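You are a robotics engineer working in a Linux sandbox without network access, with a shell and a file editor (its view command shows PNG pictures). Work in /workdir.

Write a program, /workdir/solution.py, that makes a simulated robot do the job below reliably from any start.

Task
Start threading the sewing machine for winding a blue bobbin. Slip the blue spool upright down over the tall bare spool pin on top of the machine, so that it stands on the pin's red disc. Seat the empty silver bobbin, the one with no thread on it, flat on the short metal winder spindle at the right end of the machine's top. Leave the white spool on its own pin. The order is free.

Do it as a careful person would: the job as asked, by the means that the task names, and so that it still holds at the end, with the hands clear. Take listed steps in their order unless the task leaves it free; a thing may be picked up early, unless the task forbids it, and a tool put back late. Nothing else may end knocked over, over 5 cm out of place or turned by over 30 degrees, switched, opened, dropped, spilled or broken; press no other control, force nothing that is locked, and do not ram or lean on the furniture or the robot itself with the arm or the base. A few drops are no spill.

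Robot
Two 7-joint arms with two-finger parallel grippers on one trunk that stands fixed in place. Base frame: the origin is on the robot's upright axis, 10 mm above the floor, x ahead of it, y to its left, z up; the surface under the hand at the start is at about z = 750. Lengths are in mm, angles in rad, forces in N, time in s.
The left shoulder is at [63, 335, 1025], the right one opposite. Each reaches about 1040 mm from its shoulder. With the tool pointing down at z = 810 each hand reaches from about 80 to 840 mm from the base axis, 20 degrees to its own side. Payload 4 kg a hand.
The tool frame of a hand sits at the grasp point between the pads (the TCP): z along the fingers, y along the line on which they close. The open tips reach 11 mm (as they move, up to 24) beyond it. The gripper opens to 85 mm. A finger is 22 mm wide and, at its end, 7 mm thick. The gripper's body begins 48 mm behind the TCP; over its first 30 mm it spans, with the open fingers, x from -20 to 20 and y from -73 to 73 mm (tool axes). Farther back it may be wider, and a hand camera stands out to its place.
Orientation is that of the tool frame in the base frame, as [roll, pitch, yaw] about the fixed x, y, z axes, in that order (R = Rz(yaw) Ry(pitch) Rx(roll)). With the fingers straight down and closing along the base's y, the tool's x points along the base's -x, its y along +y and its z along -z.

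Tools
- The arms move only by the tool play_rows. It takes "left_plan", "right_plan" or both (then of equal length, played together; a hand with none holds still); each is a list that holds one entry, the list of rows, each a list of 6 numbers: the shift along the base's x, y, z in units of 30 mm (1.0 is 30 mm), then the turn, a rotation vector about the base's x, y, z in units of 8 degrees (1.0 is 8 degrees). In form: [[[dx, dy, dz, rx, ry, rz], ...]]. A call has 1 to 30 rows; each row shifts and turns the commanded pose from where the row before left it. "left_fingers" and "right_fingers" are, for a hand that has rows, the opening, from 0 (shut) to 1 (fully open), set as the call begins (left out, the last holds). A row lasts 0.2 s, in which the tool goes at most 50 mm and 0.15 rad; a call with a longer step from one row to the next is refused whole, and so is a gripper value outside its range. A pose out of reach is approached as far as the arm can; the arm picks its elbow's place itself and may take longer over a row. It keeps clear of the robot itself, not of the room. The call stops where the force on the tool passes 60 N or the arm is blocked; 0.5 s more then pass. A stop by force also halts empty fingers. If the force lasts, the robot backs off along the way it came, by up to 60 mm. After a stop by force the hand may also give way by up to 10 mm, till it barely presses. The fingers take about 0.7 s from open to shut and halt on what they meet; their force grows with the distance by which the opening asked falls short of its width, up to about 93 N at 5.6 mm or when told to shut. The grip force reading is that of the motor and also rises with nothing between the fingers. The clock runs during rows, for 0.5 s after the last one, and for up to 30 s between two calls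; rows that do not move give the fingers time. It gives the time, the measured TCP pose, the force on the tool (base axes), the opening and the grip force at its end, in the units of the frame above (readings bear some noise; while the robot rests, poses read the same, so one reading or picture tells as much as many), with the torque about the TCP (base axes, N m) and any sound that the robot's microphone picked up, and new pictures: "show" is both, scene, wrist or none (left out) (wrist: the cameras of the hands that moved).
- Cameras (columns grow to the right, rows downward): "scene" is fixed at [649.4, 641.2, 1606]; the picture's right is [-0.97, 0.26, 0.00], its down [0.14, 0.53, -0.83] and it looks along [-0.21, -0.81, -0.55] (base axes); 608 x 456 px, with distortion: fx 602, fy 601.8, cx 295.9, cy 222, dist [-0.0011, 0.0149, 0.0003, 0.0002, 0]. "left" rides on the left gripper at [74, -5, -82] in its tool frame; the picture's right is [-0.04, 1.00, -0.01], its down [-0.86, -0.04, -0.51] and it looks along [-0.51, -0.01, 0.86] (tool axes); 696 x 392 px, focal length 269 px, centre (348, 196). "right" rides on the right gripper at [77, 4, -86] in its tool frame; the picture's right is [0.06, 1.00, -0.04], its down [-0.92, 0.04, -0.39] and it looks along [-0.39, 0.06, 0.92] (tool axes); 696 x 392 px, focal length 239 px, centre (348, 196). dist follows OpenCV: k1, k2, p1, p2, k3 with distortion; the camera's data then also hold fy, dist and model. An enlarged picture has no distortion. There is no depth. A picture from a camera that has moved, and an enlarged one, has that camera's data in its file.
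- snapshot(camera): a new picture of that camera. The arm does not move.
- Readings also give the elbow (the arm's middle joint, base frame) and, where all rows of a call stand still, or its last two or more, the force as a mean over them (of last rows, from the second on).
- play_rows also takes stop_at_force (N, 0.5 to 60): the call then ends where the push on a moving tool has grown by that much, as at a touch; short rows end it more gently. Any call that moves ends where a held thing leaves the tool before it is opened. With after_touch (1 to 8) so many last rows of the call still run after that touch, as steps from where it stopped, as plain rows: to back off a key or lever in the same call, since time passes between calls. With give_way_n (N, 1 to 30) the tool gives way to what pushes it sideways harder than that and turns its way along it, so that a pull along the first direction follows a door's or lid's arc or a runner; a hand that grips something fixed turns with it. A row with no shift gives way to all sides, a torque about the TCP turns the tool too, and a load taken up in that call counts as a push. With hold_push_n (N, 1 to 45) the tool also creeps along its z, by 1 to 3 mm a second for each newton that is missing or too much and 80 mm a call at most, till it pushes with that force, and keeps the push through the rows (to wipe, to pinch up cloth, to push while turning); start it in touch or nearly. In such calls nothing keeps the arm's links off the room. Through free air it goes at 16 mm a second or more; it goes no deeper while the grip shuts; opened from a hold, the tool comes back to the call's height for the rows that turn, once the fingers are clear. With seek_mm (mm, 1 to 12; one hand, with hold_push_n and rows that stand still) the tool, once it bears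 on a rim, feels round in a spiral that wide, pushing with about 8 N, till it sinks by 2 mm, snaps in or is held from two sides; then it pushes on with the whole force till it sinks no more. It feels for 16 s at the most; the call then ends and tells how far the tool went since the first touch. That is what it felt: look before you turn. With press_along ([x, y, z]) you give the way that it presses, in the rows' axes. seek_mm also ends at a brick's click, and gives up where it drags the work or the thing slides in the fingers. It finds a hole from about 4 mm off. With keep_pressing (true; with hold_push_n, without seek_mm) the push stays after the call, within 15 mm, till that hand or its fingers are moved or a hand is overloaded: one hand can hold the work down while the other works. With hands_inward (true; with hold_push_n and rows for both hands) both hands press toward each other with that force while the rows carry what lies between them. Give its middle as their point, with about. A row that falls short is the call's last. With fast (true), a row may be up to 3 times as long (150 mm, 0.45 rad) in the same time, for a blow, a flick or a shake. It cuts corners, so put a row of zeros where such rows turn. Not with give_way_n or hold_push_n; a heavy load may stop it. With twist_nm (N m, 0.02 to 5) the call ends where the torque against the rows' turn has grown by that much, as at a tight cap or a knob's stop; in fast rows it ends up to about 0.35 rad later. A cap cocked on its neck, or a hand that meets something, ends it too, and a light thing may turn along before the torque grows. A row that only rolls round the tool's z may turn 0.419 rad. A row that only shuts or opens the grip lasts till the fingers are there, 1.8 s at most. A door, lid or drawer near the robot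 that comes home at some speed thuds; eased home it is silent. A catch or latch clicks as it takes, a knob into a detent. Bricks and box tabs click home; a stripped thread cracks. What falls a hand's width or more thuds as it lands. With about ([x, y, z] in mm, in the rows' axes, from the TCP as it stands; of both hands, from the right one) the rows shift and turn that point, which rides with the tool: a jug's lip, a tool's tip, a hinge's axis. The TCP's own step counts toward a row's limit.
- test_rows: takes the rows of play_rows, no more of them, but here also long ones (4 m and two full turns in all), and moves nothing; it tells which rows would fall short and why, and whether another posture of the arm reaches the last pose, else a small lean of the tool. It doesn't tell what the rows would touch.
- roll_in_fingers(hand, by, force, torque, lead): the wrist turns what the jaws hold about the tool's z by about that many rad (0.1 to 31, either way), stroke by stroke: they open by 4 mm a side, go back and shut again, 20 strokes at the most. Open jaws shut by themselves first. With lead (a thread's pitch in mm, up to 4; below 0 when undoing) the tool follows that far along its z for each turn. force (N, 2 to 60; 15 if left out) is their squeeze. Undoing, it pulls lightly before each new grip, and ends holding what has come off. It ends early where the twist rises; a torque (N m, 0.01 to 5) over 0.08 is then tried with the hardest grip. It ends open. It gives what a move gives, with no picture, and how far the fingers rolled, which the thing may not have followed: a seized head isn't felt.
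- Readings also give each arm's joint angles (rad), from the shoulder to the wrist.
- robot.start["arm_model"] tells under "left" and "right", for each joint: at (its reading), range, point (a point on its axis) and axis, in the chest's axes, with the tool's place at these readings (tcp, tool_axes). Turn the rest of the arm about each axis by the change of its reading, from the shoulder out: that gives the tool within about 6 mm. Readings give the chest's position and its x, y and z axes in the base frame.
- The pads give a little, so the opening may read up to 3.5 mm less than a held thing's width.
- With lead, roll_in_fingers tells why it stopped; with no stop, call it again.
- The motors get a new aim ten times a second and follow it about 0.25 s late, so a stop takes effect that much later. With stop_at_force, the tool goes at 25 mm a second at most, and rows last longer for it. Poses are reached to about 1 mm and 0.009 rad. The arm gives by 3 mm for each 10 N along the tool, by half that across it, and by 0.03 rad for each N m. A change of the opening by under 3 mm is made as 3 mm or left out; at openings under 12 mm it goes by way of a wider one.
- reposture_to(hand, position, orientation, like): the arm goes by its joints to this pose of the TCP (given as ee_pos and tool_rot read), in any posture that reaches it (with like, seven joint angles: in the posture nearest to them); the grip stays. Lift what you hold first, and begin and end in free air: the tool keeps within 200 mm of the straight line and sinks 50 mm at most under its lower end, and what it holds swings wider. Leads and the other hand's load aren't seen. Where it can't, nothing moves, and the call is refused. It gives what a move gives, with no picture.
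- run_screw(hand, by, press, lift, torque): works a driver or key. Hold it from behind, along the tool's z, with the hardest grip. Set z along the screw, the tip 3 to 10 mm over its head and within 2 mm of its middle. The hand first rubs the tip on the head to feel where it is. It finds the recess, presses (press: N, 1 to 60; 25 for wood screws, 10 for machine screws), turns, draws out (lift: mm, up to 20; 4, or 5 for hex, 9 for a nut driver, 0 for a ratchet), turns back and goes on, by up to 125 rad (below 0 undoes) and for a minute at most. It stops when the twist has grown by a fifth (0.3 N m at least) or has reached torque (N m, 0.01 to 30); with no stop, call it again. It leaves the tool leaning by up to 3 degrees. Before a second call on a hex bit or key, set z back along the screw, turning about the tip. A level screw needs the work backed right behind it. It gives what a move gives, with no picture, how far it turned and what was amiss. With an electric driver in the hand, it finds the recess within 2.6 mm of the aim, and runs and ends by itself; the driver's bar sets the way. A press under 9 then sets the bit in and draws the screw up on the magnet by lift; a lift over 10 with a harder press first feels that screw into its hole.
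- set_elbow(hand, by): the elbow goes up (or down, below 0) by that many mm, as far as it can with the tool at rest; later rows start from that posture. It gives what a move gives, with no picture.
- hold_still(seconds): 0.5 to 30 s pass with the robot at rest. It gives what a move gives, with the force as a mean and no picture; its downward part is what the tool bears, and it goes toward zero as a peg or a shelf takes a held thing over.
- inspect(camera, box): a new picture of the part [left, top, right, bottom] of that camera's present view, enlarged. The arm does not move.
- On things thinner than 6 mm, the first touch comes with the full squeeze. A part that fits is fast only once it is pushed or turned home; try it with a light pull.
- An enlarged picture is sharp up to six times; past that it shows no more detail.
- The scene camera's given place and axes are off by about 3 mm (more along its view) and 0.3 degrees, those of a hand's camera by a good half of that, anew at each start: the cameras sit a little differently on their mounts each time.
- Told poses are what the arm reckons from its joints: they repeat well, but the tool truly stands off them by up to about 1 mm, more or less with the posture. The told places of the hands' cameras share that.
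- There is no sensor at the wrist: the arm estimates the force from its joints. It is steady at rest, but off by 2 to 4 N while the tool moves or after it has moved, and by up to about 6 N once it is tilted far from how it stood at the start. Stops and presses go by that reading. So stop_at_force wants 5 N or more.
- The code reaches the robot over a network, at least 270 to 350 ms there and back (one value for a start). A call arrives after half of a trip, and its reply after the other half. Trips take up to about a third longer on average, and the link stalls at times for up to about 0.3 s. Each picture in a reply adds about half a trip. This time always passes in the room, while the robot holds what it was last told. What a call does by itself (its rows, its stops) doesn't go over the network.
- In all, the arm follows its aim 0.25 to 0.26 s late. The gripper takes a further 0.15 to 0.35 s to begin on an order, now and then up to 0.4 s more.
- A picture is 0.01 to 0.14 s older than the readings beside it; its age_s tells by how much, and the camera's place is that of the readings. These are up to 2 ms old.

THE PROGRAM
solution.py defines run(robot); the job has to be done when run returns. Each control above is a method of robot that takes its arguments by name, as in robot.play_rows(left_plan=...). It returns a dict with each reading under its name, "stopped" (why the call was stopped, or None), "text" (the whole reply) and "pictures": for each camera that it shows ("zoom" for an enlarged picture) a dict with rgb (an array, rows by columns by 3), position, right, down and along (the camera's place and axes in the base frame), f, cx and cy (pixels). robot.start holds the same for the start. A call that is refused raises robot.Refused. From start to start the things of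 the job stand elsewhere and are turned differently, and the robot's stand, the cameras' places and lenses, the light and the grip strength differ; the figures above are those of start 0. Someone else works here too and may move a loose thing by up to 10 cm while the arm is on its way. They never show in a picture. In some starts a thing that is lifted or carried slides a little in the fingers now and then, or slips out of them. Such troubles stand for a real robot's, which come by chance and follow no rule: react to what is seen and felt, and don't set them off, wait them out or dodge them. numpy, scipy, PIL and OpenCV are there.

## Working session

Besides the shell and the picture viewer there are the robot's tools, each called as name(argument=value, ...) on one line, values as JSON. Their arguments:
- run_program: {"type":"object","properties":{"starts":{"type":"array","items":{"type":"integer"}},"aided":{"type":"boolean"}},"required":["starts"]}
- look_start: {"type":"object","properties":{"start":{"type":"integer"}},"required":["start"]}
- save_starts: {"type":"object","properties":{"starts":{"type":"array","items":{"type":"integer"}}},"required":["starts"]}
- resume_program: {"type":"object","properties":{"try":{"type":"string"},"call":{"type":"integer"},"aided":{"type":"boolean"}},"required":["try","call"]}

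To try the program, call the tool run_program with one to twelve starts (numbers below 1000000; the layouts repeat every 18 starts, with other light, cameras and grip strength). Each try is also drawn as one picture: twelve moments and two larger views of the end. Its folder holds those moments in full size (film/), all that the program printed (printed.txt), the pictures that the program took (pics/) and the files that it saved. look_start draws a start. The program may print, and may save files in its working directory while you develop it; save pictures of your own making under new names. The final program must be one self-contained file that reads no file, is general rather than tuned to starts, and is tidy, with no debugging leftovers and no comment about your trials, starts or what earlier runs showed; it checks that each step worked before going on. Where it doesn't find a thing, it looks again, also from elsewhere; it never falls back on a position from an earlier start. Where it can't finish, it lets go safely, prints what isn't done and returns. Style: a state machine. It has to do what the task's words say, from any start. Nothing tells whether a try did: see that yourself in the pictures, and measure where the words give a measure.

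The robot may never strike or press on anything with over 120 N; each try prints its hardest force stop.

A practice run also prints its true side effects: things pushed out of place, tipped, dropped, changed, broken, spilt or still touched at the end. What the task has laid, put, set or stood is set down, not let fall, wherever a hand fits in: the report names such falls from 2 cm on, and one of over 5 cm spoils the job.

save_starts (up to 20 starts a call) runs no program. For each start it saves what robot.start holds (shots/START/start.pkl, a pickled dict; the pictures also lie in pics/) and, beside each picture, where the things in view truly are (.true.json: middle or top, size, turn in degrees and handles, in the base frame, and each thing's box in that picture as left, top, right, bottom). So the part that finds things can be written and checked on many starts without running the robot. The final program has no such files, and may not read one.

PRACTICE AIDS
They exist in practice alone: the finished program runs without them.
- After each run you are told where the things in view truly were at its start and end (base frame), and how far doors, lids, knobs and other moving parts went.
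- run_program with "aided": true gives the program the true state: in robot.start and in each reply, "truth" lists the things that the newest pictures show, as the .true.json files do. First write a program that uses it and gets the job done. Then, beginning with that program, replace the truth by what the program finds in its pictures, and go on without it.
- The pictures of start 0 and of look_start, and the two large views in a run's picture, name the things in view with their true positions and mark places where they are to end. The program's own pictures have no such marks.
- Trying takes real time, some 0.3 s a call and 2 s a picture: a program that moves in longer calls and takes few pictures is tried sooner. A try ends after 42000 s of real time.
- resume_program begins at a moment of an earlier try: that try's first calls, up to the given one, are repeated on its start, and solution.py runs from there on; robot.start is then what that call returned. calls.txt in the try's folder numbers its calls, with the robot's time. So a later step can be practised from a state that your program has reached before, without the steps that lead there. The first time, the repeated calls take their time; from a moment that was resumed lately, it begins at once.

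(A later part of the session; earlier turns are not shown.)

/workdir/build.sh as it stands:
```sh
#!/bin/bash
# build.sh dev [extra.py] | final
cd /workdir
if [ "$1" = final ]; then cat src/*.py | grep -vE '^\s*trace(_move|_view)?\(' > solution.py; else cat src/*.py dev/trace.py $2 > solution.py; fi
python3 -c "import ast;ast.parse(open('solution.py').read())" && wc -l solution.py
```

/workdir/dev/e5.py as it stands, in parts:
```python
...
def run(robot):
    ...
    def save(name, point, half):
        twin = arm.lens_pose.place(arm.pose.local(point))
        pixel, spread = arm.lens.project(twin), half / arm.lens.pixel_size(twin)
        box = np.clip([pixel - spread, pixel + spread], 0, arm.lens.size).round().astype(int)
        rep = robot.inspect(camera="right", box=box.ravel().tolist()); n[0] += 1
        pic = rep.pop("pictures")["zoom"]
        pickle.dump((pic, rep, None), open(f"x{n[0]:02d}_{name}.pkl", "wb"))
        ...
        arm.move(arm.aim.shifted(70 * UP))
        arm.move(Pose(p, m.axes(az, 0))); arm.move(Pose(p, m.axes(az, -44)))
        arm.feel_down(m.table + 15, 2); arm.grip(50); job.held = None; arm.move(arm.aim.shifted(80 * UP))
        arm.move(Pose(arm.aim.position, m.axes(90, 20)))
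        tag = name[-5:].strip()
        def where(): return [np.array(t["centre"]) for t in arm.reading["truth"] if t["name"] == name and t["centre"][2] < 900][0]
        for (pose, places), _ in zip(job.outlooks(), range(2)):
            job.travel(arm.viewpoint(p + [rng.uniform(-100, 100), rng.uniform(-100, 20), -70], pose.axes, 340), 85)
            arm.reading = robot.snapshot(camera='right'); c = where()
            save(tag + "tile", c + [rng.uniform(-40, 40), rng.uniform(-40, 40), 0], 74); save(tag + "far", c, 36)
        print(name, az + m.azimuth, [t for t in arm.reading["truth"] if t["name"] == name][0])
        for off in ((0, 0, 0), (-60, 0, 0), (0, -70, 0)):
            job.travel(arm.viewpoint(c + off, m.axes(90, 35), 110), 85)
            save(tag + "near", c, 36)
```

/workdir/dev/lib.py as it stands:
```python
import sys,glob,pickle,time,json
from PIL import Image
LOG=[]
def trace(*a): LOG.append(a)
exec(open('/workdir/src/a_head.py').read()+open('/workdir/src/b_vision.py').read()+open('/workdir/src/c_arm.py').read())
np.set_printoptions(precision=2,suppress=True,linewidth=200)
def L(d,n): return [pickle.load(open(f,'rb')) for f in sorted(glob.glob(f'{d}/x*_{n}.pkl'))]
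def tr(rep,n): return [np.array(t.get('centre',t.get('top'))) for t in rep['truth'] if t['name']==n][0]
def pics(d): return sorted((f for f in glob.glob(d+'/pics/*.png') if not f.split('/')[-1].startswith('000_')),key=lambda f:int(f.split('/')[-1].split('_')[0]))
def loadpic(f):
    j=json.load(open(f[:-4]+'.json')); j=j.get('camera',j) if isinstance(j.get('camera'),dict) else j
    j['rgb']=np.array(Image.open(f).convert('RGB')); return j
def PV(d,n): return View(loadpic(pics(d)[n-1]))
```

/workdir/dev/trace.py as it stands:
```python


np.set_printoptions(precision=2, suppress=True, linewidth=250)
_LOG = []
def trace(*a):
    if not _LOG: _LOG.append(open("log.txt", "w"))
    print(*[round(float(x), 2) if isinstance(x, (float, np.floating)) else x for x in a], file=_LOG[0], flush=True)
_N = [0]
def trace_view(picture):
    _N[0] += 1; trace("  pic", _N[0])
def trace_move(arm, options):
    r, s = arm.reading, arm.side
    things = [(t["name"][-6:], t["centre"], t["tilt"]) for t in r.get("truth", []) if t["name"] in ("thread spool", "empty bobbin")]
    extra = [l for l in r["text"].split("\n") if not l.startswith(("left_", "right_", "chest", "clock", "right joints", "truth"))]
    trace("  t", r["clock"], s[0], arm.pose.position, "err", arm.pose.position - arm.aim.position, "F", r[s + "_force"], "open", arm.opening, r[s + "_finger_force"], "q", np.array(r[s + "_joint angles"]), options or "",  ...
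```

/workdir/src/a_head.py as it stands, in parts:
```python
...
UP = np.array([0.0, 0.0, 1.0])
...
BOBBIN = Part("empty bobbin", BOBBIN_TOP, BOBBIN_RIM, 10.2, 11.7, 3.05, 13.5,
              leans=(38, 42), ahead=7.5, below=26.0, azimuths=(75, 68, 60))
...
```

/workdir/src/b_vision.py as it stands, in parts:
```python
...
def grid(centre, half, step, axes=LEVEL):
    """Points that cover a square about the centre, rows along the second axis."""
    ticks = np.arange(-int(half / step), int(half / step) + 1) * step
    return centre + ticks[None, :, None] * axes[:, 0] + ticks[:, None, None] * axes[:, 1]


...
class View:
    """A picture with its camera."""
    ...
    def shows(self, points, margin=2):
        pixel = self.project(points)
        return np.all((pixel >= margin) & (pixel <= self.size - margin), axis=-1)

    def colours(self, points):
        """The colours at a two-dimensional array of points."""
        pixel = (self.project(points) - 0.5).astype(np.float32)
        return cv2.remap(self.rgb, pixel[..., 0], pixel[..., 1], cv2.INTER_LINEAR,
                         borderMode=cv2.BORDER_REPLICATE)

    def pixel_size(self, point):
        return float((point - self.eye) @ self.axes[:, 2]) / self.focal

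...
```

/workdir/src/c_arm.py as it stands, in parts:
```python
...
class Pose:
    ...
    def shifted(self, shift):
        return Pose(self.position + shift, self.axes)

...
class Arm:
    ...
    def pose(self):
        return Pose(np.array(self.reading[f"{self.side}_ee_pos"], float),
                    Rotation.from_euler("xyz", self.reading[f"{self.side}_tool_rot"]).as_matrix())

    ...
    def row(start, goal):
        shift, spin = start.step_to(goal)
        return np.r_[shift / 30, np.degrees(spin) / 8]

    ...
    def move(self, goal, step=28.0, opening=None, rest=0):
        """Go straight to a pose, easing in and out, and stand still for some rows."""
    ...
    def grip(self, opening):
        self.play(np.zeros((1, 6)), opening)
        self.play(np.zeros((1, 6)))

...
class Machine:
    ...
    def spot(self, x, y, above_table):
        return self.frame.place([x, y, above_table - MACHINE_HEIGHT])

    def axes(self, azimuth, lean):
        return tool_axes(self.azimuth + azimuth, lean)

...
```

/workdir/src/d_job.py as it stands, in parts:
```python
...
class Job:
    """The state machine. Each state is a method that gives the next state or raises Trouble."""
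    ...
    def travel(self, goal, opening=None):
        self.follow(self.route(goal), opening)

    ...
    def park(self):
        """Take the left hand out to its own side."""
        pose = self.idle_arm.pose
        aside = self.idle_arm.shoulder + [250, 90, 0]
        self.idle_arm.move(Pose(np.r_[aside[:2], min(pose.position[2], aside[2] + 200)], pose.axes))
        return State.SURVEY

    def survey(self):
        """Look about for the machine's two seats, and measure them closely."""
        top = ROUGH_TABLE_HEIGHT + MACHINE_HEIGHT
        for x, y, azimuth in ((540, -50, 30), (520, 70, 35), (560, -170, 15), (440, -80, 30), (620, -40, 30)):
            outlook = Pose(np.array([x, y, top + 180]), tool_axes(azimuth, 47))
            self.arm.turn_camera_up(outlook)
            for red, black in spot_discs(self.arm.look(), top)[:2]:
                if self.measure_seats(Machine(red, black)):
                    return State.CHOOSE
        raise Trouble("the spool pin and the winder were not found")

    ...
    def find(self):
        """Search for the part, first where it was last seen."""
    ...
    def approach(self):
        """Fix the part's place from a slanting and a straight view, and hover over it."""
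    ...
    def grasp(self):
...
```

run_program(starts=[2,3,4], aided=true)

```text
start 2: the program crashed; ended at 88 s after 47 calls; force stops 0; side effects: none; picture: runs/010_start2/film.png
truly, at the start (base frame, mm): thread spool middle [425.0, -103.0, 787.0], turned -96.0 degrees; right spool pin top [686.0, -44.0, 1054.0], turned -96.0 degrees; empty bobbin middle [422.0, -310.0, 768.0], turned 60.0 degrees; bobbin winder top [646.0, -106.0, 1057.0], turned -96.0 degrees; take-up lever middle [662.0, 147.0, 1048.0], slid to 0.0 (shut -1.0, open 51.0); thread tension dial middle [633.0, 96.0, 1026.0], turned to -0.0 degrees (shut -90.0, open 90.0); acrylic extension table middle [619.0, 187.0, 805.0], turned -96.0 degrees; spool thread middle [679.0, 104.0, 1039.0]; speed slider middle [629.0, 33.0, 998.0], slid to 20.0 (shut 0.0, open 40.0); needle threader lever middle [677.0, 172.0, 892.0], slid to -0.1 (shut 0.0, open 11.0); bobbin winder spindle middle [646.0, -106.0, 1058.0], turned to 0.0 degrees (shut 0.0, open 360.0); threader barrel middle [673.0, 163.0, 879.0], turned to -0.0 degrees (shut 0.0, open 52.0); bobbin winder switch middle [648.0, -79.0, 1061.0], slid to 0.0 (shut 0.0, open 10.0); tweezers middle [560.0, 471.0, 765.0], turned -57.0 degrees; bobbin door middle [638.0, 156.0, 824.0], turned to -0.0 degrees (shut 0.0, open 95.0)
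truly, at the end (base frame, mm): thread spool middle [435.0, -115.0, 775.0], turned -112.0 degrees; empty bobbin middle [422.0, -310.0, 768.0], turned 60.0 degrees; bobbin winder top [646.0, -106.0, 1057.0], turned -96.0 degrees; stitch pattern dial middle [591.0, -82.0, 948.0], turned to -60.0 degrees (shut -60.0, open 60.0); bobbin winder spindle middle [646.0, -106.0, 1058.0], turned to 0.0 degrees (shut 0.0, open 360.0); bobbin winder switch middle [648.0, -79.0, 1061.0], slid to 0.0 (shut 0.0, open 10.0); stitch length dial middle [591.0, -82.0, 884.0], turned to -50.0 degrees (shut -100.0, open 100.0); speed slider middle [629.0, 33.0, 998.0], slid to 20.0 (shut 0.0, open 40.0); sewing machine power switch middle [625.0, -148.0, 848.0], slid to 10.0 (shut 0.0, open 10.0); thread spool middle [690.0, 2.0, 1078.0], turned -96.0 degrees; thread tension dial middle [633.0, 96.0, 1026.0], turned to -0.0 degrees (shut -90.0, open 90.0); sewing machine middle [674.0, 32.0, 936.0], turned -96.0 degrees; tweezers middle [560.0, 471.0, 765.0], turned -57.0 degrees; take-up lever middle [662.0, 147.0, 1048.0], slid to 0.0 (shut -1.0, open 51.0); spool thread middle [679.0, 104.0, 1039.0]
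truly, parts that move: take-up lever slides from -1 (shut) to 51 (open) mm: 0 at the start, 0 to 0 on the way, 0 at the end; thread tension dial turns from -90 (shut) to 90 (open) degrees: -0 at the start, -0 to -0 on the way, -0 at the end; speed slider slides from 0 (shut) to 40 (open) mm: 20 at the start, 20 to 20 on the way, 20 at the end; needle threader lever slides from 0 (shut) to 11 (open) mm: -0.1 at the start, -0.1 to -0.1 on the way, -0.1 at the end; bobbin winder spindle turns from 0 (shut) to 360 (open) degrees: 0 at the start, 0 to 0 on the way, 0 at the end; threader barrel turns from 0 (shut) to 52 (open) degrees: -0 at the start, -0 to -0 on the way, -0 at the end; bobbin winder switch slides from 0 (shut) to 10 (open) mm: 0 at the start, 0 to 0 on the way, 0 at the end; bobbin door turns from 0 (shut) to 95 (open) degrees: -0 at the start, -0 to -0 on the way, -0 at the end
Traceback (most recent call last):
  File "solution.py", line 1020, in run
    save(tag + "tile", c + [rng.uniform(-40, 40), rng.uniform(-40, 40), 0], 74); save(tag + "far", c, 36)
    ~~~~^^^^^^^^^^^^^^^^^^^^^^^^^^^^^^^^^^^^^^^^^^^^^^^^^^^^^^^^^^^^^^^^^^^^^^^
  File "solution.py", line 997, in save
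    twin = arm.lens_pose.place(arm.pose.local(point))
                               ^^^^^^^^
  File "solution.py", line 388, in pose
    return Pose(np.array(self.reading[f"{self.side}_ee_pos"], float),
                         ~~~~~~~~~~~~^^^^^^^^^^^^^^^^^^^^^^^
KeyError: 'right_ee_pos'

start 3: the program crashed; ended at 89 s after 47 calls; force stops 0; side effects: none; picture: runs/010_start3/film.png
truly, at the start (base frame, mm): thread spool middle [495.0, -23.0, 783.0], turned -94.0 degrees; right spool pin top [754.0, 44.0, 1051.0], turned -94.0 degrees; empty bobbin middle [330.0, -97.0, 765.0], turned 179.0 degrees; bobbin winder top [715.0, -20.0, 1053.0], turned -94.0 degrees; thread tension dial middle [697.0, 182.0, 1022.0], turned to -0.0 degrees (shut -90.0, open 90.0); bobbin winder switch middle [717.0, 8.0, 1057.0], slid to 0.0 (shut 0.0, open 10.0); speed slider middle [695.0, 119.0, 994.0], slid to 20.0 (shut 0.0, open 40.0); bobbin winder spindle middle [715.0, -20.0, 1054.0], turned to 0.0 degrees (shut 0.0, open 360.0); thread spool middle [757.0, 90.0, 1075.0], turned -94.0 degrees; take-up lever middle [724.0, 234.0, 1044.0], slid to 0.0 (shut -1.0, open 51.0)
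truly, at the end (base frame, mm): thread spool middle [499.0, -38.0, 771.0], turned -130.0 degrees; right spool pin top [754.0, 44.0, 1051.0], turned -94.0 degrees; empty bobbin middle [330.0, -97.0, 765.0], turned 179.0 degrees; bobbin winder top [715.0, -20.0, 1053.0], turned -94.0 degrees; bobbin winder spindle middle [715.0, -20.0, 1054.0], turned to 0.0 degrees (shut 0.0, open 360.0); bobbin winder switch middle [717.0, 8.0, 1057.0], slid to 0.0 (shut 0.0, open 10.0); stitch pattern dial middle [660.0, 3.0, 944.0], turned to -60.0 degrees (shut -60.0, open 60.0); handwheel middle [726.0, -72.0, 994.0], turned to 0.0 degrees (shut 0.0, open 360.0); speed slider middle [695.0, 119.0, 994.0], slid to 20.0 (shut 0.0, open 40.0); stitch length dial middle [660.0, 3.0, 880.0], turned to -50.0 degrees (shut -100.0, open 100.0); thread spool middle [757.0, 90.0, 1075.0], turned -94.0 degrees; thread tension dial middle [697.0, 182.0, 1022.0], turned to -0.0 degrees (shut -90.0, open 90.0); sewing machine power switch middle [696.0, -62.0, 844.0], slid to 10.0 (shut 0.0, open 10.0); sewing machine middle [740.0, 119.0, 932.0], turned -94.0 degrees; take-up lever middle [724.0, 234.0, 1044.0], slid to 0.0 (shut -1.0, open 51.0); bobbin door middle [700.0, 242.0, 821.0], turned to -0.0 degrees (shut 0.0, open 95.0)
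truly, parts that move: thread tension dial turns from -90 (shut) to 90 (open) degrees: -0 at the start, -0 to -0 on the way, -0 at the end; bobbin winder switch slides from 0 (shut) to 10 (open) mm: 0 at the start, 0 to 0 on the way, 0 at the end; speed slider slides from 0 (shut) to 40 (open) mm: 20 at the start, 20 to 20 on the way, 20 at the end; bobbin winder spindle turns from 0 (shut) to 360 (open) degrees: 0 at the start, 0 to 0 on the way, 0 at the end; take-up lever slides from -1 (shut) to 51 (open) mm: 0 at the start, 0 to 0 on the way, 0 at the end; handwheel turns from 0 (shut) to 360 (open) degrees: 0 at the start, 0 to 0 on the way, 0 at the end; stitch pattern dial turns from -60 (shut) to 60 (open) degrees: -60 at the start, -60 to -60 on the way, -60 at the end; stitch length dial turns from -100 (shut) to 100 (open) degrees: -50 at the start, -50 to -50 on the way, -50 at the end
Traceback (most recent call last):
  File "solution.py", line 1020, in run
    save(tag + "tile", c + [rng.uniform(-40, 40), rng.uniform(-40, 40), 0], 74); save(tag + "far", c, 36)
    ~~~~^^^^^^^^^^^^^^^^^^^^^^^^^^^^^^^^^^^^^^^^^^^^^^^^^^^^^^^^^^^^^^^^^^^^^^^
  File "solution.py", line 997, in save
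    twin = arm.lens_pose.place(arm.pose.local(point))
                               ^^^^^^^^
  File "solution.py", line 388, in pose
    return Pose(np.array(self.reading[f"{self.side}_ee_pos"], float),
                         ~~~~~~~~~~~~^^^^^^^^^^^^^^^^^^^^^^^
KeyError: 'right_ee_pos'

start 4: the program crashed; ended at 111 s after 61 calls; force stops 0; side effects: none; picture: runs/010_start4/film.png
truly, at the start (base frame, mm): thread spool middle [423.0, -65.0, 786.0], turned -89.0 degrees; right spool pin top [675.0, 24.0, 1054.0], turned -89.0 degrees; empty bobbin middle [414.0, -194.0, 768.0], turned -171.0 degrees; bobbin winder top [643.0, -43.0, 1056.0], turned -89.0 degrees; thread tension dial middle [607.0, 156.0, 1025.0], turned to -0.0 degrees (shut -90.0, open 90.0); take-up lever middle [630.0, 211.0, 1047.0], slid to 0.0 (shut -1.0, open 51.0); bobbin winder switch middle [642.0, -15.0, 1060.0], slid to 0.0 (shut 0.0, open 10.0); thread spool middle [675.0, 70.0, 1078.0], turned -89.0 degrees; speed slider middle [610.0, 94.0, 997.0], slid to 20.0 (shut 0.0, open 40.0); spool thread middle [652.0, 170.0, 1038.0]; bobbin winder spindle middle [643.0, -43.0, 1057.0], turned to 0.0 degrees (shut 0.0, open 360.0); stitch pattern dial middle [585.0, -25.0, 947.0], turned to -60.0 degrees (shut -60.0, open 60.0); handwheel middle [657.0, -94.0, 997.0], turned to 0.0 degrees (shut 0.0, open 360.0)
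truly, at the end (base frame, mm): thread spool middle [430.0, -82.0, 774.0], turned -125.0 degrees; right spool pin top [675.0, 24.0, 1054.0], turned -89.0 degrees; empty bobbin middle [414.0, -194.0, 768.0], turned -171.0 degrees; bobbin winder top [643.0, -43.0, 1056.0], turned -89.0 degrees; stitch pattern dial middle [585.0, -25.0, 947.0], turned to -60.0 degrees (shut -60.0, open 60.0); bobbin winder spindle middle [643.0, -43.0, 1057.0], turned to 0.0 degrees (shut 0.0, open 360.0); bobbin winder switch middle [642.0, -15.0, 1060.0], slid to 0.0 (shut 0.0, open 10.0); handwheel middle [657.0, -94.0, 997.0], turned to 0.0 degrees (shut 0.0, open 360.0); stitch length dial middle [585.0, -25.0, 883.0], turned to -50.0 degrees (shut -100.0, open 100.0); speed slider middle [610.0, 94.0, 997.0], slid to 20.0 (shut 0.0, open 40.0); sewing machine power switch middle [626.0, -86.0, 847.0], slid to 10.0 (shut 0.0, open 10.0); thread spool middle [675.0, 70.0, 1078.0], turned -89.0 degrees; thread tension dial middle [607.0, 156.0, 1025.0], turned to -0.0 degrees (shut -90.0, open 90.0); sewing machine middle [655.0, 98.0, 935.0], turned -89.0 degrees; take-up lever middle [630.0, 211.0, 1047.0], slid to 0.0 (shut -1.0, open 51.0); spool thread middle [652.0, 170.0, 1038.0]
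truly, parts that move: thread tension dial turns from -90 (shut) to 90 (open) degrees: -0 at the start, -0 to -0 on the way, -0 at the end; take-up lever slides from -1 (shut) to 51 (open) mm: 0 at the start, 0 to 0 on the way, 0 at the end; bobbin winder switch slides from 0 (shut) to 10 (open) mm: 0 at the start, 0 to 0 on the way, 0 at the end; speed slider slides from 0 (shut) to 40 (open) mm: 20 at the start, 20 to 20 on the way, 20 at the end; bobbin winder spindle turns from 0 (shut) to 360 (open) degrees: 0 at the start, 0 to 0 on the way, 0 at the end; stitch pattern dial turns from -60 (shut) to 60 (open) degrees: -60 at the start, -60 to -60 on the way, -60 at the end; handwheel turns from 0 (shut) to 360 (open) degrees: 0 at the start, 0 to 0 on the way, 0 at the end; stitch length dial turns from -100 (shut) to 100 (open) degrees: -50 at the start, -50 to -50 on the way, -50 at the end
the blue spool has moved
Traceback (most recent call last):
  File "solution.py", line 1020, in run
    save(tag + "tile", c + [rng.uniform(-40, 40), rng.uniform(-40, 40), 0], 74); save(tag + "far", c, 36)
    ~~~~^^^^^^^^^^^^^^^^^^^^^^^^^^^^^^^^^^^^^^^^^^^^^^^^^^^^^^^^^^^^^^^^^^^^^^^
  File "solution.py", line 997, in save
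    twin = arm.lens_pose.place(arm.pose.local(point))
                               ^^^^^^^^
  File "solution.py", line 388, in pose
    return Pose(np.array(self.reading[f"{self.side}_ee_pos"], float),
                         ~~~~~~~~~~~~^^^^^^^^^^^^^^^^^^^^^^^
KeyError: 'right_ee_pos'
```

```bash
cd /workdir && sed -i "s/arm.reading = robot.snapshot(camera='right'); c/arm.reading['truth'] = robot.snapshot(camera='right')['truth']; c/" dev/e5.py && ./build.sh dev dev/e5.py
```

```text
1024 solution.py
```

run_program(starts=[2], aided=true)

```text
start 2: the program ran to its end; ended at 235 s after 150 calls; force stops 0; side effects: none; picture: runs/011_start2/film.png
truly, at the start (base frame, mm): thread spool middle [425.0, -103.0, 787.0], turned -96.0 degrees; right spool pin top [686.0, -44.0, 1054.0], turned -96.0 degrees; empty bobbin middle [422.0, -310.0, 768.0], turned 60.0 degrees; bobbin winder top [646.0, -106.0, 1057.0], turned -96.0 degrees; take-up lever middle [662.0, 147.0, 1048.0], slid to 0.0 (shut -1.0, open 51.0); thread tension dial middle [633.0, 96.0, 1026.0], turned to -0.0 degrees (shut -90.0, open 90.0); acrylic extension table middle [619.0, 187.0, 805.0], turned -96.0 degrees; spool thread middle [679.0, 104.0, 1039.0]; speed slider middle [629.0, 33.0, 998.0], slid to 20.0 (shut 0.0, open 40.0); needle threader lever middle [677.0, 172.0, 892.0], slid to -0.1 (shut 0.0, open 11.0); bobbin winder spindle middle [646.0, -106.0, 1058.0], turned to 0.0 degrees (shut 0.0, open 360.0); threader barrel middle [673.0, 163.0, 879.0], turned to -0.0 degrees (shut 0.0, open 52.0); bobbin winder switch middle [648.0, -79.0, 1061.0], slid to 0.0 (shut 0.0, open 10.0); tweezers middle [560.0, 471.0, 765.0], turned -57.0 degrees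; bobbin door middle [638.0, 156.0, 824.0], turned to -0.0 degrees (shut 0.0, open 95.0)
truly, at the end (base frame, mm): thread spool middle [434.0, -114.0, 775.0], turned -119.0 degrees; empty bobbin middle [348.0, -205.0, 768.0], turned 78.0 degrees; bobbin winder top [646.0, -106.0, 1057.0], turned -96.0 degrees; wool pressing mat middle [575.0, -394.0, 769.0], turned -96.0 degrees; calico square middle [586.0, -404.0, 776.0], its own corners [[478.0, -268.0, 775.0], [446.0, -476.0, 775.0], [659.0, -516.0, 779.0], [695.0, -315.0, 775.0]], 100% lying open; stitch length dial middle [591.0, -82.0, 884.0], turned to -50.0 degrees (shut -100.0, open 100.0); stitch pattern dial middle [591.0, -82.0, 948.0], turned to -60.0 degrees (shut -60.0, open 60.0); iron heat dial middle [512.0, -604.0, 850.0], turned to 0.0 degrees (shut 0.0, open 270.0); iron middle [497.0, -603.0, 846.0], turned -6.0 degrees; silicone iron rest middle [497.0, -602.0, 767.0], turned -96.0 degrees; bobbin winder spindle middle [646.0, -106.0, 1058.0], turned to 0.0 degrees (shut 0.0, open 360.0); bobbin winder switch middle [648.0, -79.0, 1061.0], slid to 0.0 (shut 0.0, open 10.0); sewing machine middle [674.0, 32.0, 936.0], turned -96.0 degrees; tweezers middle [560.0, 471.0, 765.0], turned -57.0 degrees; speed slider middle [629.0, 33.0, 998.0], slid to 20.0 (shut 0.0, open 40.0); take-up lever middle [662.0, 147.0, 1048.0], slid to 0.0 (shut -1.0, open 51.0)
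truly, parts that move: take-up lever slides from -1 (shut) to 51 (open) mm: 0 at the start, 0 to 0 on the way, 0 at the end; thread tension dial turns from -90 (shut) to 90 (open) degrees: -0 at the start, -0 to -0 on the way, -0 at the end; speed slider slides from 0 (shut) to 40 (open) mm: 20 at the start, 20 to 20 on the way, 20 at the end; needle threader lever slides from 0 (shut) to 11 (open) mm: -0.1 at the start, -0.1 to -0.1 on the way, -0.1 at the end; bobbin winder spindle turns from 0 (shut) to 360 (open) degrees: 0 at the start, 0 to 0 on the way, 0 at the end; threader barrel turns from 0 (shut) to 52 (open) degrees: -0 at the start, -0 to -0 on the way, -0 at the end; bobbin winder switch slides from 0 (shut) to 10 (open) mm: 0 at the start, 0 to 0 on the way, 0 at the end; bobbin door turns from 0 (shut) to 95 (open) degrees: -0 at the start, -0 to -0 on the way, -0 at the end
the blue spool has moved
thread spool 151.71219177946753 {'name': 'thread spool', 'centre': [434.0, -114.0, 775.0], 'size': [26.0, 26.0, 48.0], 'yaw': -119.0, 'tilt': 90, 'foot_top_z': [758.0, 792.0]}
empty bobbin 132.8479005642246 {'name': 'empty bobbin', 'centre': [348.0, -205.0, 768.0], 'size': [20.0, 20.0, 12.0], 'yaw': 78.0, 'tilt': 180, 'foot_top_z': [763.0, 774.0]}
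```

```bash
cd /workdir && grep -o "t [0-9.]* r \[[^]]*\]\|open [0-9.]*\|('bobbin'[^)]*)" runs/011_start2/log.txt | tr '\n' ' ' | sed 's/ t /\n/g' | grep -B1 -A6 " 8[0-9])" | head -14
cat > dev/e6.py <<'EOF'

def run(robot):
    job = Job(robot); job.park(); job.survey()
    m, arm = job.machine, job.arm
    rng = np.random.default_rng(int(abs(m.table) * 1000))
    job.part, job.top = BOBBIN, None
    for n in range(14):
        job.landings = []
        for k in range(4):
            try: job.find(); job.approach(); job.grasp(); break
            except Trouble as e:
                print(e)
                if "not found" in str(e): return
        else: return
        arm.move(arm.aim.shifted(65 * UP))
        h = rng.uniform(100, 380)
        job.travel(Pose(m.spot(-270, -150, h), m.axes(90, 38)))
        p = arm.pose.position
        arm.grip(30); job.held = None; robot.hold_still(seconds=4)
        T = [t for t in robot.snapshot(camera="right")["truth"] + robot.snapshot(camera="left")["truth"] if t["name"] == "empty bobbin"]
        print(round(h), T and (np.round(T[0]["centre"] - p)[:2], round(T[0]["centre"][2] - m.table), T[0]["tilt"]))
EOF
./build.sh dev dev/e6.py
```

```text
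182.2 r [ 348.1 -201.8  829.2] open 18.8 ('bobbin', [353.0, -206.0, 808.0], 38)
185.1 r [ 348.3 -202.1  828.5] open 18.8 ('bobbin', [361.0, -216.0, 818.0], 82)
190.6 r [ 348.8 -201.7  787.4] open 18.8 ('bobbin', [360.0, -214.0, 779.0], 79)
192.2 r [ 348.8 -201.7  787.4] open 50.2 ('bobbin', [348.0, -205.0, 768.0], 180)
193.2 r [ 348.9 -201.7  787.4] open 50.2 ('bobbin', [348.0, -205.0, 768.0], 180)
194.7 r [ 348.5 -202.4  867.9] open 50.2 ('bobbin', [348.0, -205.0, 768.0], 180)
198.9 r [ 348.9 -201.8  867.2] open 49.5 ('bobbin', [348.0, -205.0, 768.0], 180)
202.1 r [ 348.  -202.4 1099.5] open 49.5 ('bobbin', [348.0, -205.0, 768.0], 180)
1010 solution.py
```

run_program(starts=[3,9,12], aided=true)

```text
start 3: the program crashed; ended at 326 s after 289 calls; force stops 0; side effects: none; picture: runs/012_start3/film.png
truly, at the start (base frame, mm): thread spool middle [495.0, -23.0, 783.0], turned -94.0 degrees; right spool pin top [754.0, 44.0, 1051.0], turned -94.0 degrees; empty bobbin middle [330.0, -97.0, 765.0], turned 179.0 degrees; bobbin winder top [715.0, -20.0, 1053.0], turned -94.0 degrees; thread tension dial middle [697.0, 182.0, 1022.0], turned to -0.0 degrees (shut -90.0, open 90.0); bobbin winder switch middle [717.0, 8.0, 1057.0], slid to 0.0 (shut 0.0, open 10.0); speed slider middle [695.0, 119.0, 994.0], slid to 20.0 (shut 0.0, open 40.0); bobbin winder spindle middle [715.0, -20.0, 1054.0], turned to 0.0 degrees (shut 0.0, open 360.0); thread spool middle [757.0, 90.0, 1075.0], turned -94.0 degrees; take-up lever middle [724.0, 234.0, 1044.0], slid to 0.0 (shut -1.0, open 51.0)
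truly, at the end (base frame, mm): thread spool middle [495.0, -23.0, 783.0], turned -94.0 degrees; right spool pin top [754.0, 43.0, 1051.0], turned -94.0 degrees; empty bobbin middle [410.0, -28.0, 769.0], turned 38.0 degrees; bobbin winder top [716.0, -20.0, 1053.0], turned -94.0 degrees; bobbin winder spindle middle [716.0, -20.0, 1054.0], turned to -7.9 degrees (shut 0.0, open 360.0); bobbin winder switch middle [718.0, 8.0, 1057.0], slid to 0.0 (shut 0.0, open 10.0); thread spool middle [757.0, 89.0, 1075.0], turned -94.0 degrees; handwheel middle [727.0, -72.0, 994.0], turned to 0.0 degrees (shut 0.0, open 360.0); stitch pattern dial middle [660.0, 3.0, 944.0], turned to -60.0 degrees (shut -60.0, open 60.0); speed slider middle [695.0, 119.0, 994.0], slid to 20.0 (shut 0.0, open 40.0); thread tension dial middle [697.0, 182.0, 1022.0], turned to 0.0 degrees (shut -90.0, open 90.0); sewing machine middle [740.0, 119.0, 932.0], turned -94.0 degrees; stitch length dial middle [660.0, 3.0, 880.0], turned to -50.0 degrees (shut -100.0, open 100.0); take-up lever middle [724.0, 234.0, 1044.0], slid to 0.0 (shut -1.0, open 51.0); sewing machine power switch middle [696.0, -62.0, 844.0], slid to 10.0 (shut 0.0, open 10.0); start-stop button middle [705.0, 205.0, 942.0], slid to -0.0 (shut 0.0, open 2.0)
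truly, parts that move: thread tension dial turns from -90 (shut) to 90 (open) degrees: -0 at the start, -0 to -0 on the way, 0 at the end; bobbin winder switch slides from 0 (shut) to 10 (open) mm: 0 at the start, 0 to 0 on the way, 0 at the end; speed slider slides from 0 (shut) to 40 (open) mm: 20 at the start, 20 to 20 on the way, 20 at the end; bobbin winder spindle turns from 0 (shut) to 360 (open) degrees: 0 at the start, -7.9 to 0 on the way, -7.9 at the end; take-up lever slides from -1 (shut) to 51 (open) mm: 0 at the start, 0 to 0 on the way, 0 at the end; handwheel turns from 0 (shut) to 360 (open) degrees: 0 at the start, 0 to 0 on the way, 0 at the end; stitch pattern dial turns from -60 (shut) to 60 (open) degrees: -60 at the start, -60 to -60 on the way, -60 at the end; stitch length dial turns from -100 (shut) to 100 (open) degrees: -50 at the start, -50 to -50 on the way, -50 at the end
232 (array([-63.,  59.]), 9, 90)
the fingers did not come down on the table
the fingers did not come down on the table
Traceback (most recent call last):
  File "solution.py", line 1004, in run
    arm.move(arm.aim.shifted(65 * UP))
    ~~~~~~~~^^^^^^^^^^^^^^^^^^^^^^^^^^
  File "solution.py", line 433, in move
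    raise Trouble(self.reading["stopped"])
<run_path>.Trouble: stopped in row 3 (right hand): the held thing left the tool; the commanded pose is now the measured one

start 9: the program crashed; ended at 259 s after 209 calls; force stops 0; side effects: empty bobbin was dropped, not set down; picture: runs/012_start9/film.png
truly, at the start (base frame, mm): thread spool middle [426.0, -8.0, 779.0], turned -92.0 degrees; right spool pin top [683.0, 66.0, 1047.0], turned -92.0 degrees; empty bobbin middle [390.0, -197.0, 761.0], turned -80.0 degrees; bobbin winder top [646.0, 2.0, 1049.0], turned -92.0 degrees; thread tension dial middle [622.0, 203.0, 1018.0], turned to -0.0 degrees (shut -90.0, open 90.0); bobbin winder switch middle [647.0, 29.0, 1053.0], slid to 0.0 (shut 0.0, open 10.0); bobbin winder spindle middle [646.0, 2.0, 1050.0], turned to 0.0 degrees (shut 0.0, open 360.0); speed slider middle [621.0, 140.0, 990.0], slid to 20.0 (shut 0.0, open 40.0); thread spool middle [684.0, 112.0, 1071.0], turned -92.0 degrees; take-up lever middle [647.0, 255.0, 1040.0], slid to 0.0 (shut -1.0, open 51.0); stitch pattern dial middle [590.0, 23.0, 940.0], turned to -60.0 degrees (shut -60.0, open 60.0); handwheel middle [658.0, -50.0, 990.0], turned to 0.0 degrees (shut 0.0, open 360.0)
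truly, at the end (base frame, mm): thread spool middle [426.0, -8.0, 779.0], turned -92.0 degrees; right spool pin top [682.0, 66.0, 1047.0], turned -92.0 degrees; empty bobbin middle [391.0, -78.0, 764.0], turned 180.0 degrees; bobbin winder top [646.0, 2.0, 1049.0], turned -92.0 degrees; bobbin winder spindle middle [646.0, 2.0, 1050.0], turned to -73.6 degrees (shut 0.0, open 360.0); bobbin winder switch middle [647.0, 29.0, 1053.0], slid to 0.0 (shut 0.0, open 10.0); thread spool middle [684.0, 112.0, 1071.0], turned -92.0 degrees; handwheel middle [658.0, -50.0, 990.0], turned to -0.0 degrees (shut 0.0, open 360.0); stitch pattern dial middle [590.0, 23.0, 940.0], turned to -60.0 degrees (shut -60.0, open 60.0); thread tension dial middle [622.0, 203.0, 1018.0], turned to -0.0 degrees (shut -90.0, open 90.0); spool thread middle [683.0, 212.0, 1031.0]; sewing machine middle [666.0, 142.0, 928.0], turned -92.0 degrees; stitch length dial middle [590.0, 23.0, 876.0], turned to -50.0 degrees (shut -100.0, open 100.0); take-up lever middle [647.0, 255.0, 1040.0], slid to 0.0 (shut -1.0, open 51.0); sewing machine power switch middle [628.0, -41.0, 840.0], slid to 10.0 (shut 0.0, open 10.0); presser foot lifter middle [729.0, 237.0, 940.0], turned to 1.1 degrees (shut 0.0, open 50.0)
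truly, parts that move: thread tension dial turns from -90 (shut) to 90 (open) degrees: -0 at the start, -0 to -0 on the way, -0 at the end; bobbin winder switch slides from 0 (shut) to 10 (open) mm: 0 at the start, 0 to 0 on the way, 0 at the end; bobbin winder spindle turns from 0 (shut) to 360 (open) degrees: 0 at the start, -73.6 to 0 on the way, -73.6 at the end; speed slider slides from 0 (shut) to 40 (open) mm: 20 at the start, 20 to 20 on the way, 20 at the end; take-up lever slides from -1 (shut) to 51 (open) mm: 0 at the start, 0 to 0 on the way, 0 at the end; stitch pattern dial turns from -60 (shut) to 60 (open) degrees: -60 at the start, -60 to -60 on the way, -60 at the end; handwheel turns from 0 (shut) to 360 (open) degrees: 0 at the start, 0 to 0 on the way, -0 at the end; stitch length dial turns from -100 (shut) to 100 (open) degrees: -50 at the start, -50 to -50 on the way, -50 at the end
215 (array([-17.,  -5.]), 7, 90)
the fingers did not come down on the table
Traceback (most recent call last):
  File "solution.py", line 1004, in run
    arm.move(arm.aim.shifted(65 * UP))
    ~~~~~~~~^^^^^^^^^^^^^^^^^^^^^^^^^^
  File "solution.py", line 433, in move
    raise Trouble(self.reading["stopped"])
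<run_path>.Trouble: stopped in row 3 (right hand): the held thing left the tool; the commanded pose is now the measured one

start 12: the program ran to its end; ended at 483 s after 443 calls; force stops 0; side effects: winder lever is still touched; empty bobbin was dropped, not set down; picture: runs/012_start12/film.png
truly, at the start (base frame, mm): thread spool middle [458.0, -32.0, 793.0], turned -89.0 degrees; right spool pin top [710.0, 58.0, 1060.0], turned -89.0 degrees; empty bobbin middle [352.0, -174.0, 774.0], turned 99.0 degrees; bobbin winder top [677.0, -9.0, 1063.0], turned -89.0 degrees; take-up lever middle [663.0, 245.0, 1054.0], slid to 0.0 (shut -1.0, open 51.0); thread tension dial middle [641.0, 190.0, 1032.0], turned to -0.0 degrees (shut -90.0, open 90.0); start-stop button middle [646.0, 215.0, 951.0], slid to -0.0 (shut 0.0, open 2.0); reverse button middle [646.0, 227.0, 922.0], slid to -0.0 (shut 0.0, open 2.0); acrylic extension table middle [615.0, 279.0, 811.0], turned -89.0 degrees; speed slider middle [644.0, 127.0, 1004.0], slid to 20.0 (shut 0.0, open 40.0); needle threader lever middle [675.0, 271.0, 898.0], slid to -0.1 (shut 0.0, open 11.0); threader barrel middle [673.0, 262.0, 885.0], turned to -0.0 degrees (shut 0.0, open 52.0); bobbin door middle [639.0, 251.0, 830.0], turned to -0.0 degrees (shut 0.0, open 95.0); thread spool middle [709.0, 104.0, 1084.0], turned -89.0 degrees; feed dog middle [674.0, 253.0, 852.0], slid to 0.0 (shut -3.0, open 3.0); presser foot lifter middle [746.0, 231.0, 953.0], turned to 1.0 degrees (shut 0.0, open 50.0)
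truly, at the end (base frame, mm): thread spool middle [458.0, -32.0, 793.0], turned -89.0 degrees; right spool pin top [710.0, 58.0, 1060.0], turned -89.0 degrees; empty bobbin middle [478.0, -159.0, 778.0], turned 55.0 degrees; bobbin winder top [677.0, -9.0, 1063.0], turned -89.0 degrees; bobbin winder spindle middle [677.0, -9.0, 1064.0], turned to 0.0 degrees (shut 0.0, open 360.0); bobbin winder switch middle [677.0, 19.0, 1067.0], slid to -0.0 (shut 0.0, open 10.0); handwheel middle [692.0, -59.0, 1004.0], turned to 0.0 degrees (shut 0.0, open 360.0); thread spool middle [709.0, 104.0, 1084.0], turned -89.0 degrees; spool thread middle [658.0, 186.0, 1031.0]; stitch length dial middle [620.0, 9.0, 890.0], turned to -50.0 degrees (shut -100.0, open 100.0); sewing machine middle [689.0, 132.0, 942.0], turned -89.0 degrees; thread tension dial middle [641.0, 190.0, 1032.0], turned to -0.0 degrees (shut -90.0, open 90.0); take-up lever middle [663.0, 245.0, 1054.0], slid to 0.0 (shut -1.0, open 51.0); start-stop button middle [646.0, 215.0, 951.0], slid to -0.0 (shut 0.0, open 2.0); presser foot lifter middle [746.0, 231.0, 953.0], turned to 1.1 degrees (shut 0.0, open 50.0); reverse button middle [646.0, 227.0, 922.0], slid to -0.0 (shut 0.0, open 2.0)
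truly, parts that move: take-up lever slides from -1 (shut) to 51 (open) mm: 0 at the start, 0 to 0 on the way, 0 at the end; thread tension dial turns from -90 (shut) to 90 (open) degrees: -0 at the start, -0 to -0 on the way, -0 at the end; start-stop button slides from 0 (shut) to 2 (open) mm: -0 at the start, -0 to -0 on the way, -0 at the end; reverse button slides from 0 (shut) to 2 (open) mm: -0 at the start, -0 to -0 on the way, -0 at the end; speed slider slides from 0 (shut) to 40 (open) mm: 20 at the start, 20 to 20 on the way, 20 at the end; needle threader lever slides from 0 (shut) to 11 (open) mm: -0.1 at the start, -0.1 to -0.1 on the way, -0.1 at the end; threader barrel turns from 0 (shut) to 52 (open) degrees: -0 at the start, -0 to -0 on the way, -0 at the end; bobbin door turns from 0 (shut) to 95 (open) degrees: -0 at the start, -0 to -0 on the way, -0 at the end
113 (array([-83.,  10.]), 8, 0)
243 (array([44., -6.]), 8, 0)
309 (array([ 34., -59.]), 12, 90)
the fingers did not come down on the table
the fingers did not come down on the table
the fingers did not come down on the table
the fingers did not come down on the table
```

```bash
cd /workdir
cat > dev/t7.py <<'EOF'
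exec(open('/workdir/dev/lib.py').read())
C={'012_start3':(410,-28,769),'012_start9':(391,-78,764),'012_start12':(478,-159,778),'007_start10':(467,-2,781)}
rows=[]
for d,c in C.items():
    c=np.array(c,float); fs=pics('runs/'+d); row=[]; ns=[]
    for n in range(len(fs),0,-1):
        v=View(loadpic(fs[n-1]))
        if v.shows(c,40) and v.focal>500 and not any(np.linalg.norm(v.eye-e)<5 for _,e in ns):
            ns.append((n,v.eye)); row.append(v.colours(grid(c,30,0.2)))
        if len(row)==4: break
    print(d,[n for n,_ in ns],v.pixel_size(c))
    rows.append(np.hstack(row+[row[0]*0]*(4-len(row))))
Image.fromarray(np.vstack(rows).astype(np.uint8)).resize((960,960)).save('/tmp/m.png')
EOF
python3 dev/t7.py
```

```text
012_start3 [150, 128] 2.0544832048681543
012_start9 [106, 85] 1.690144779661017
012_start12 [221, 200, 45] 1.8615702491632575
007_start10 [234, 221, 177, 13] 0.16889354220669447
```

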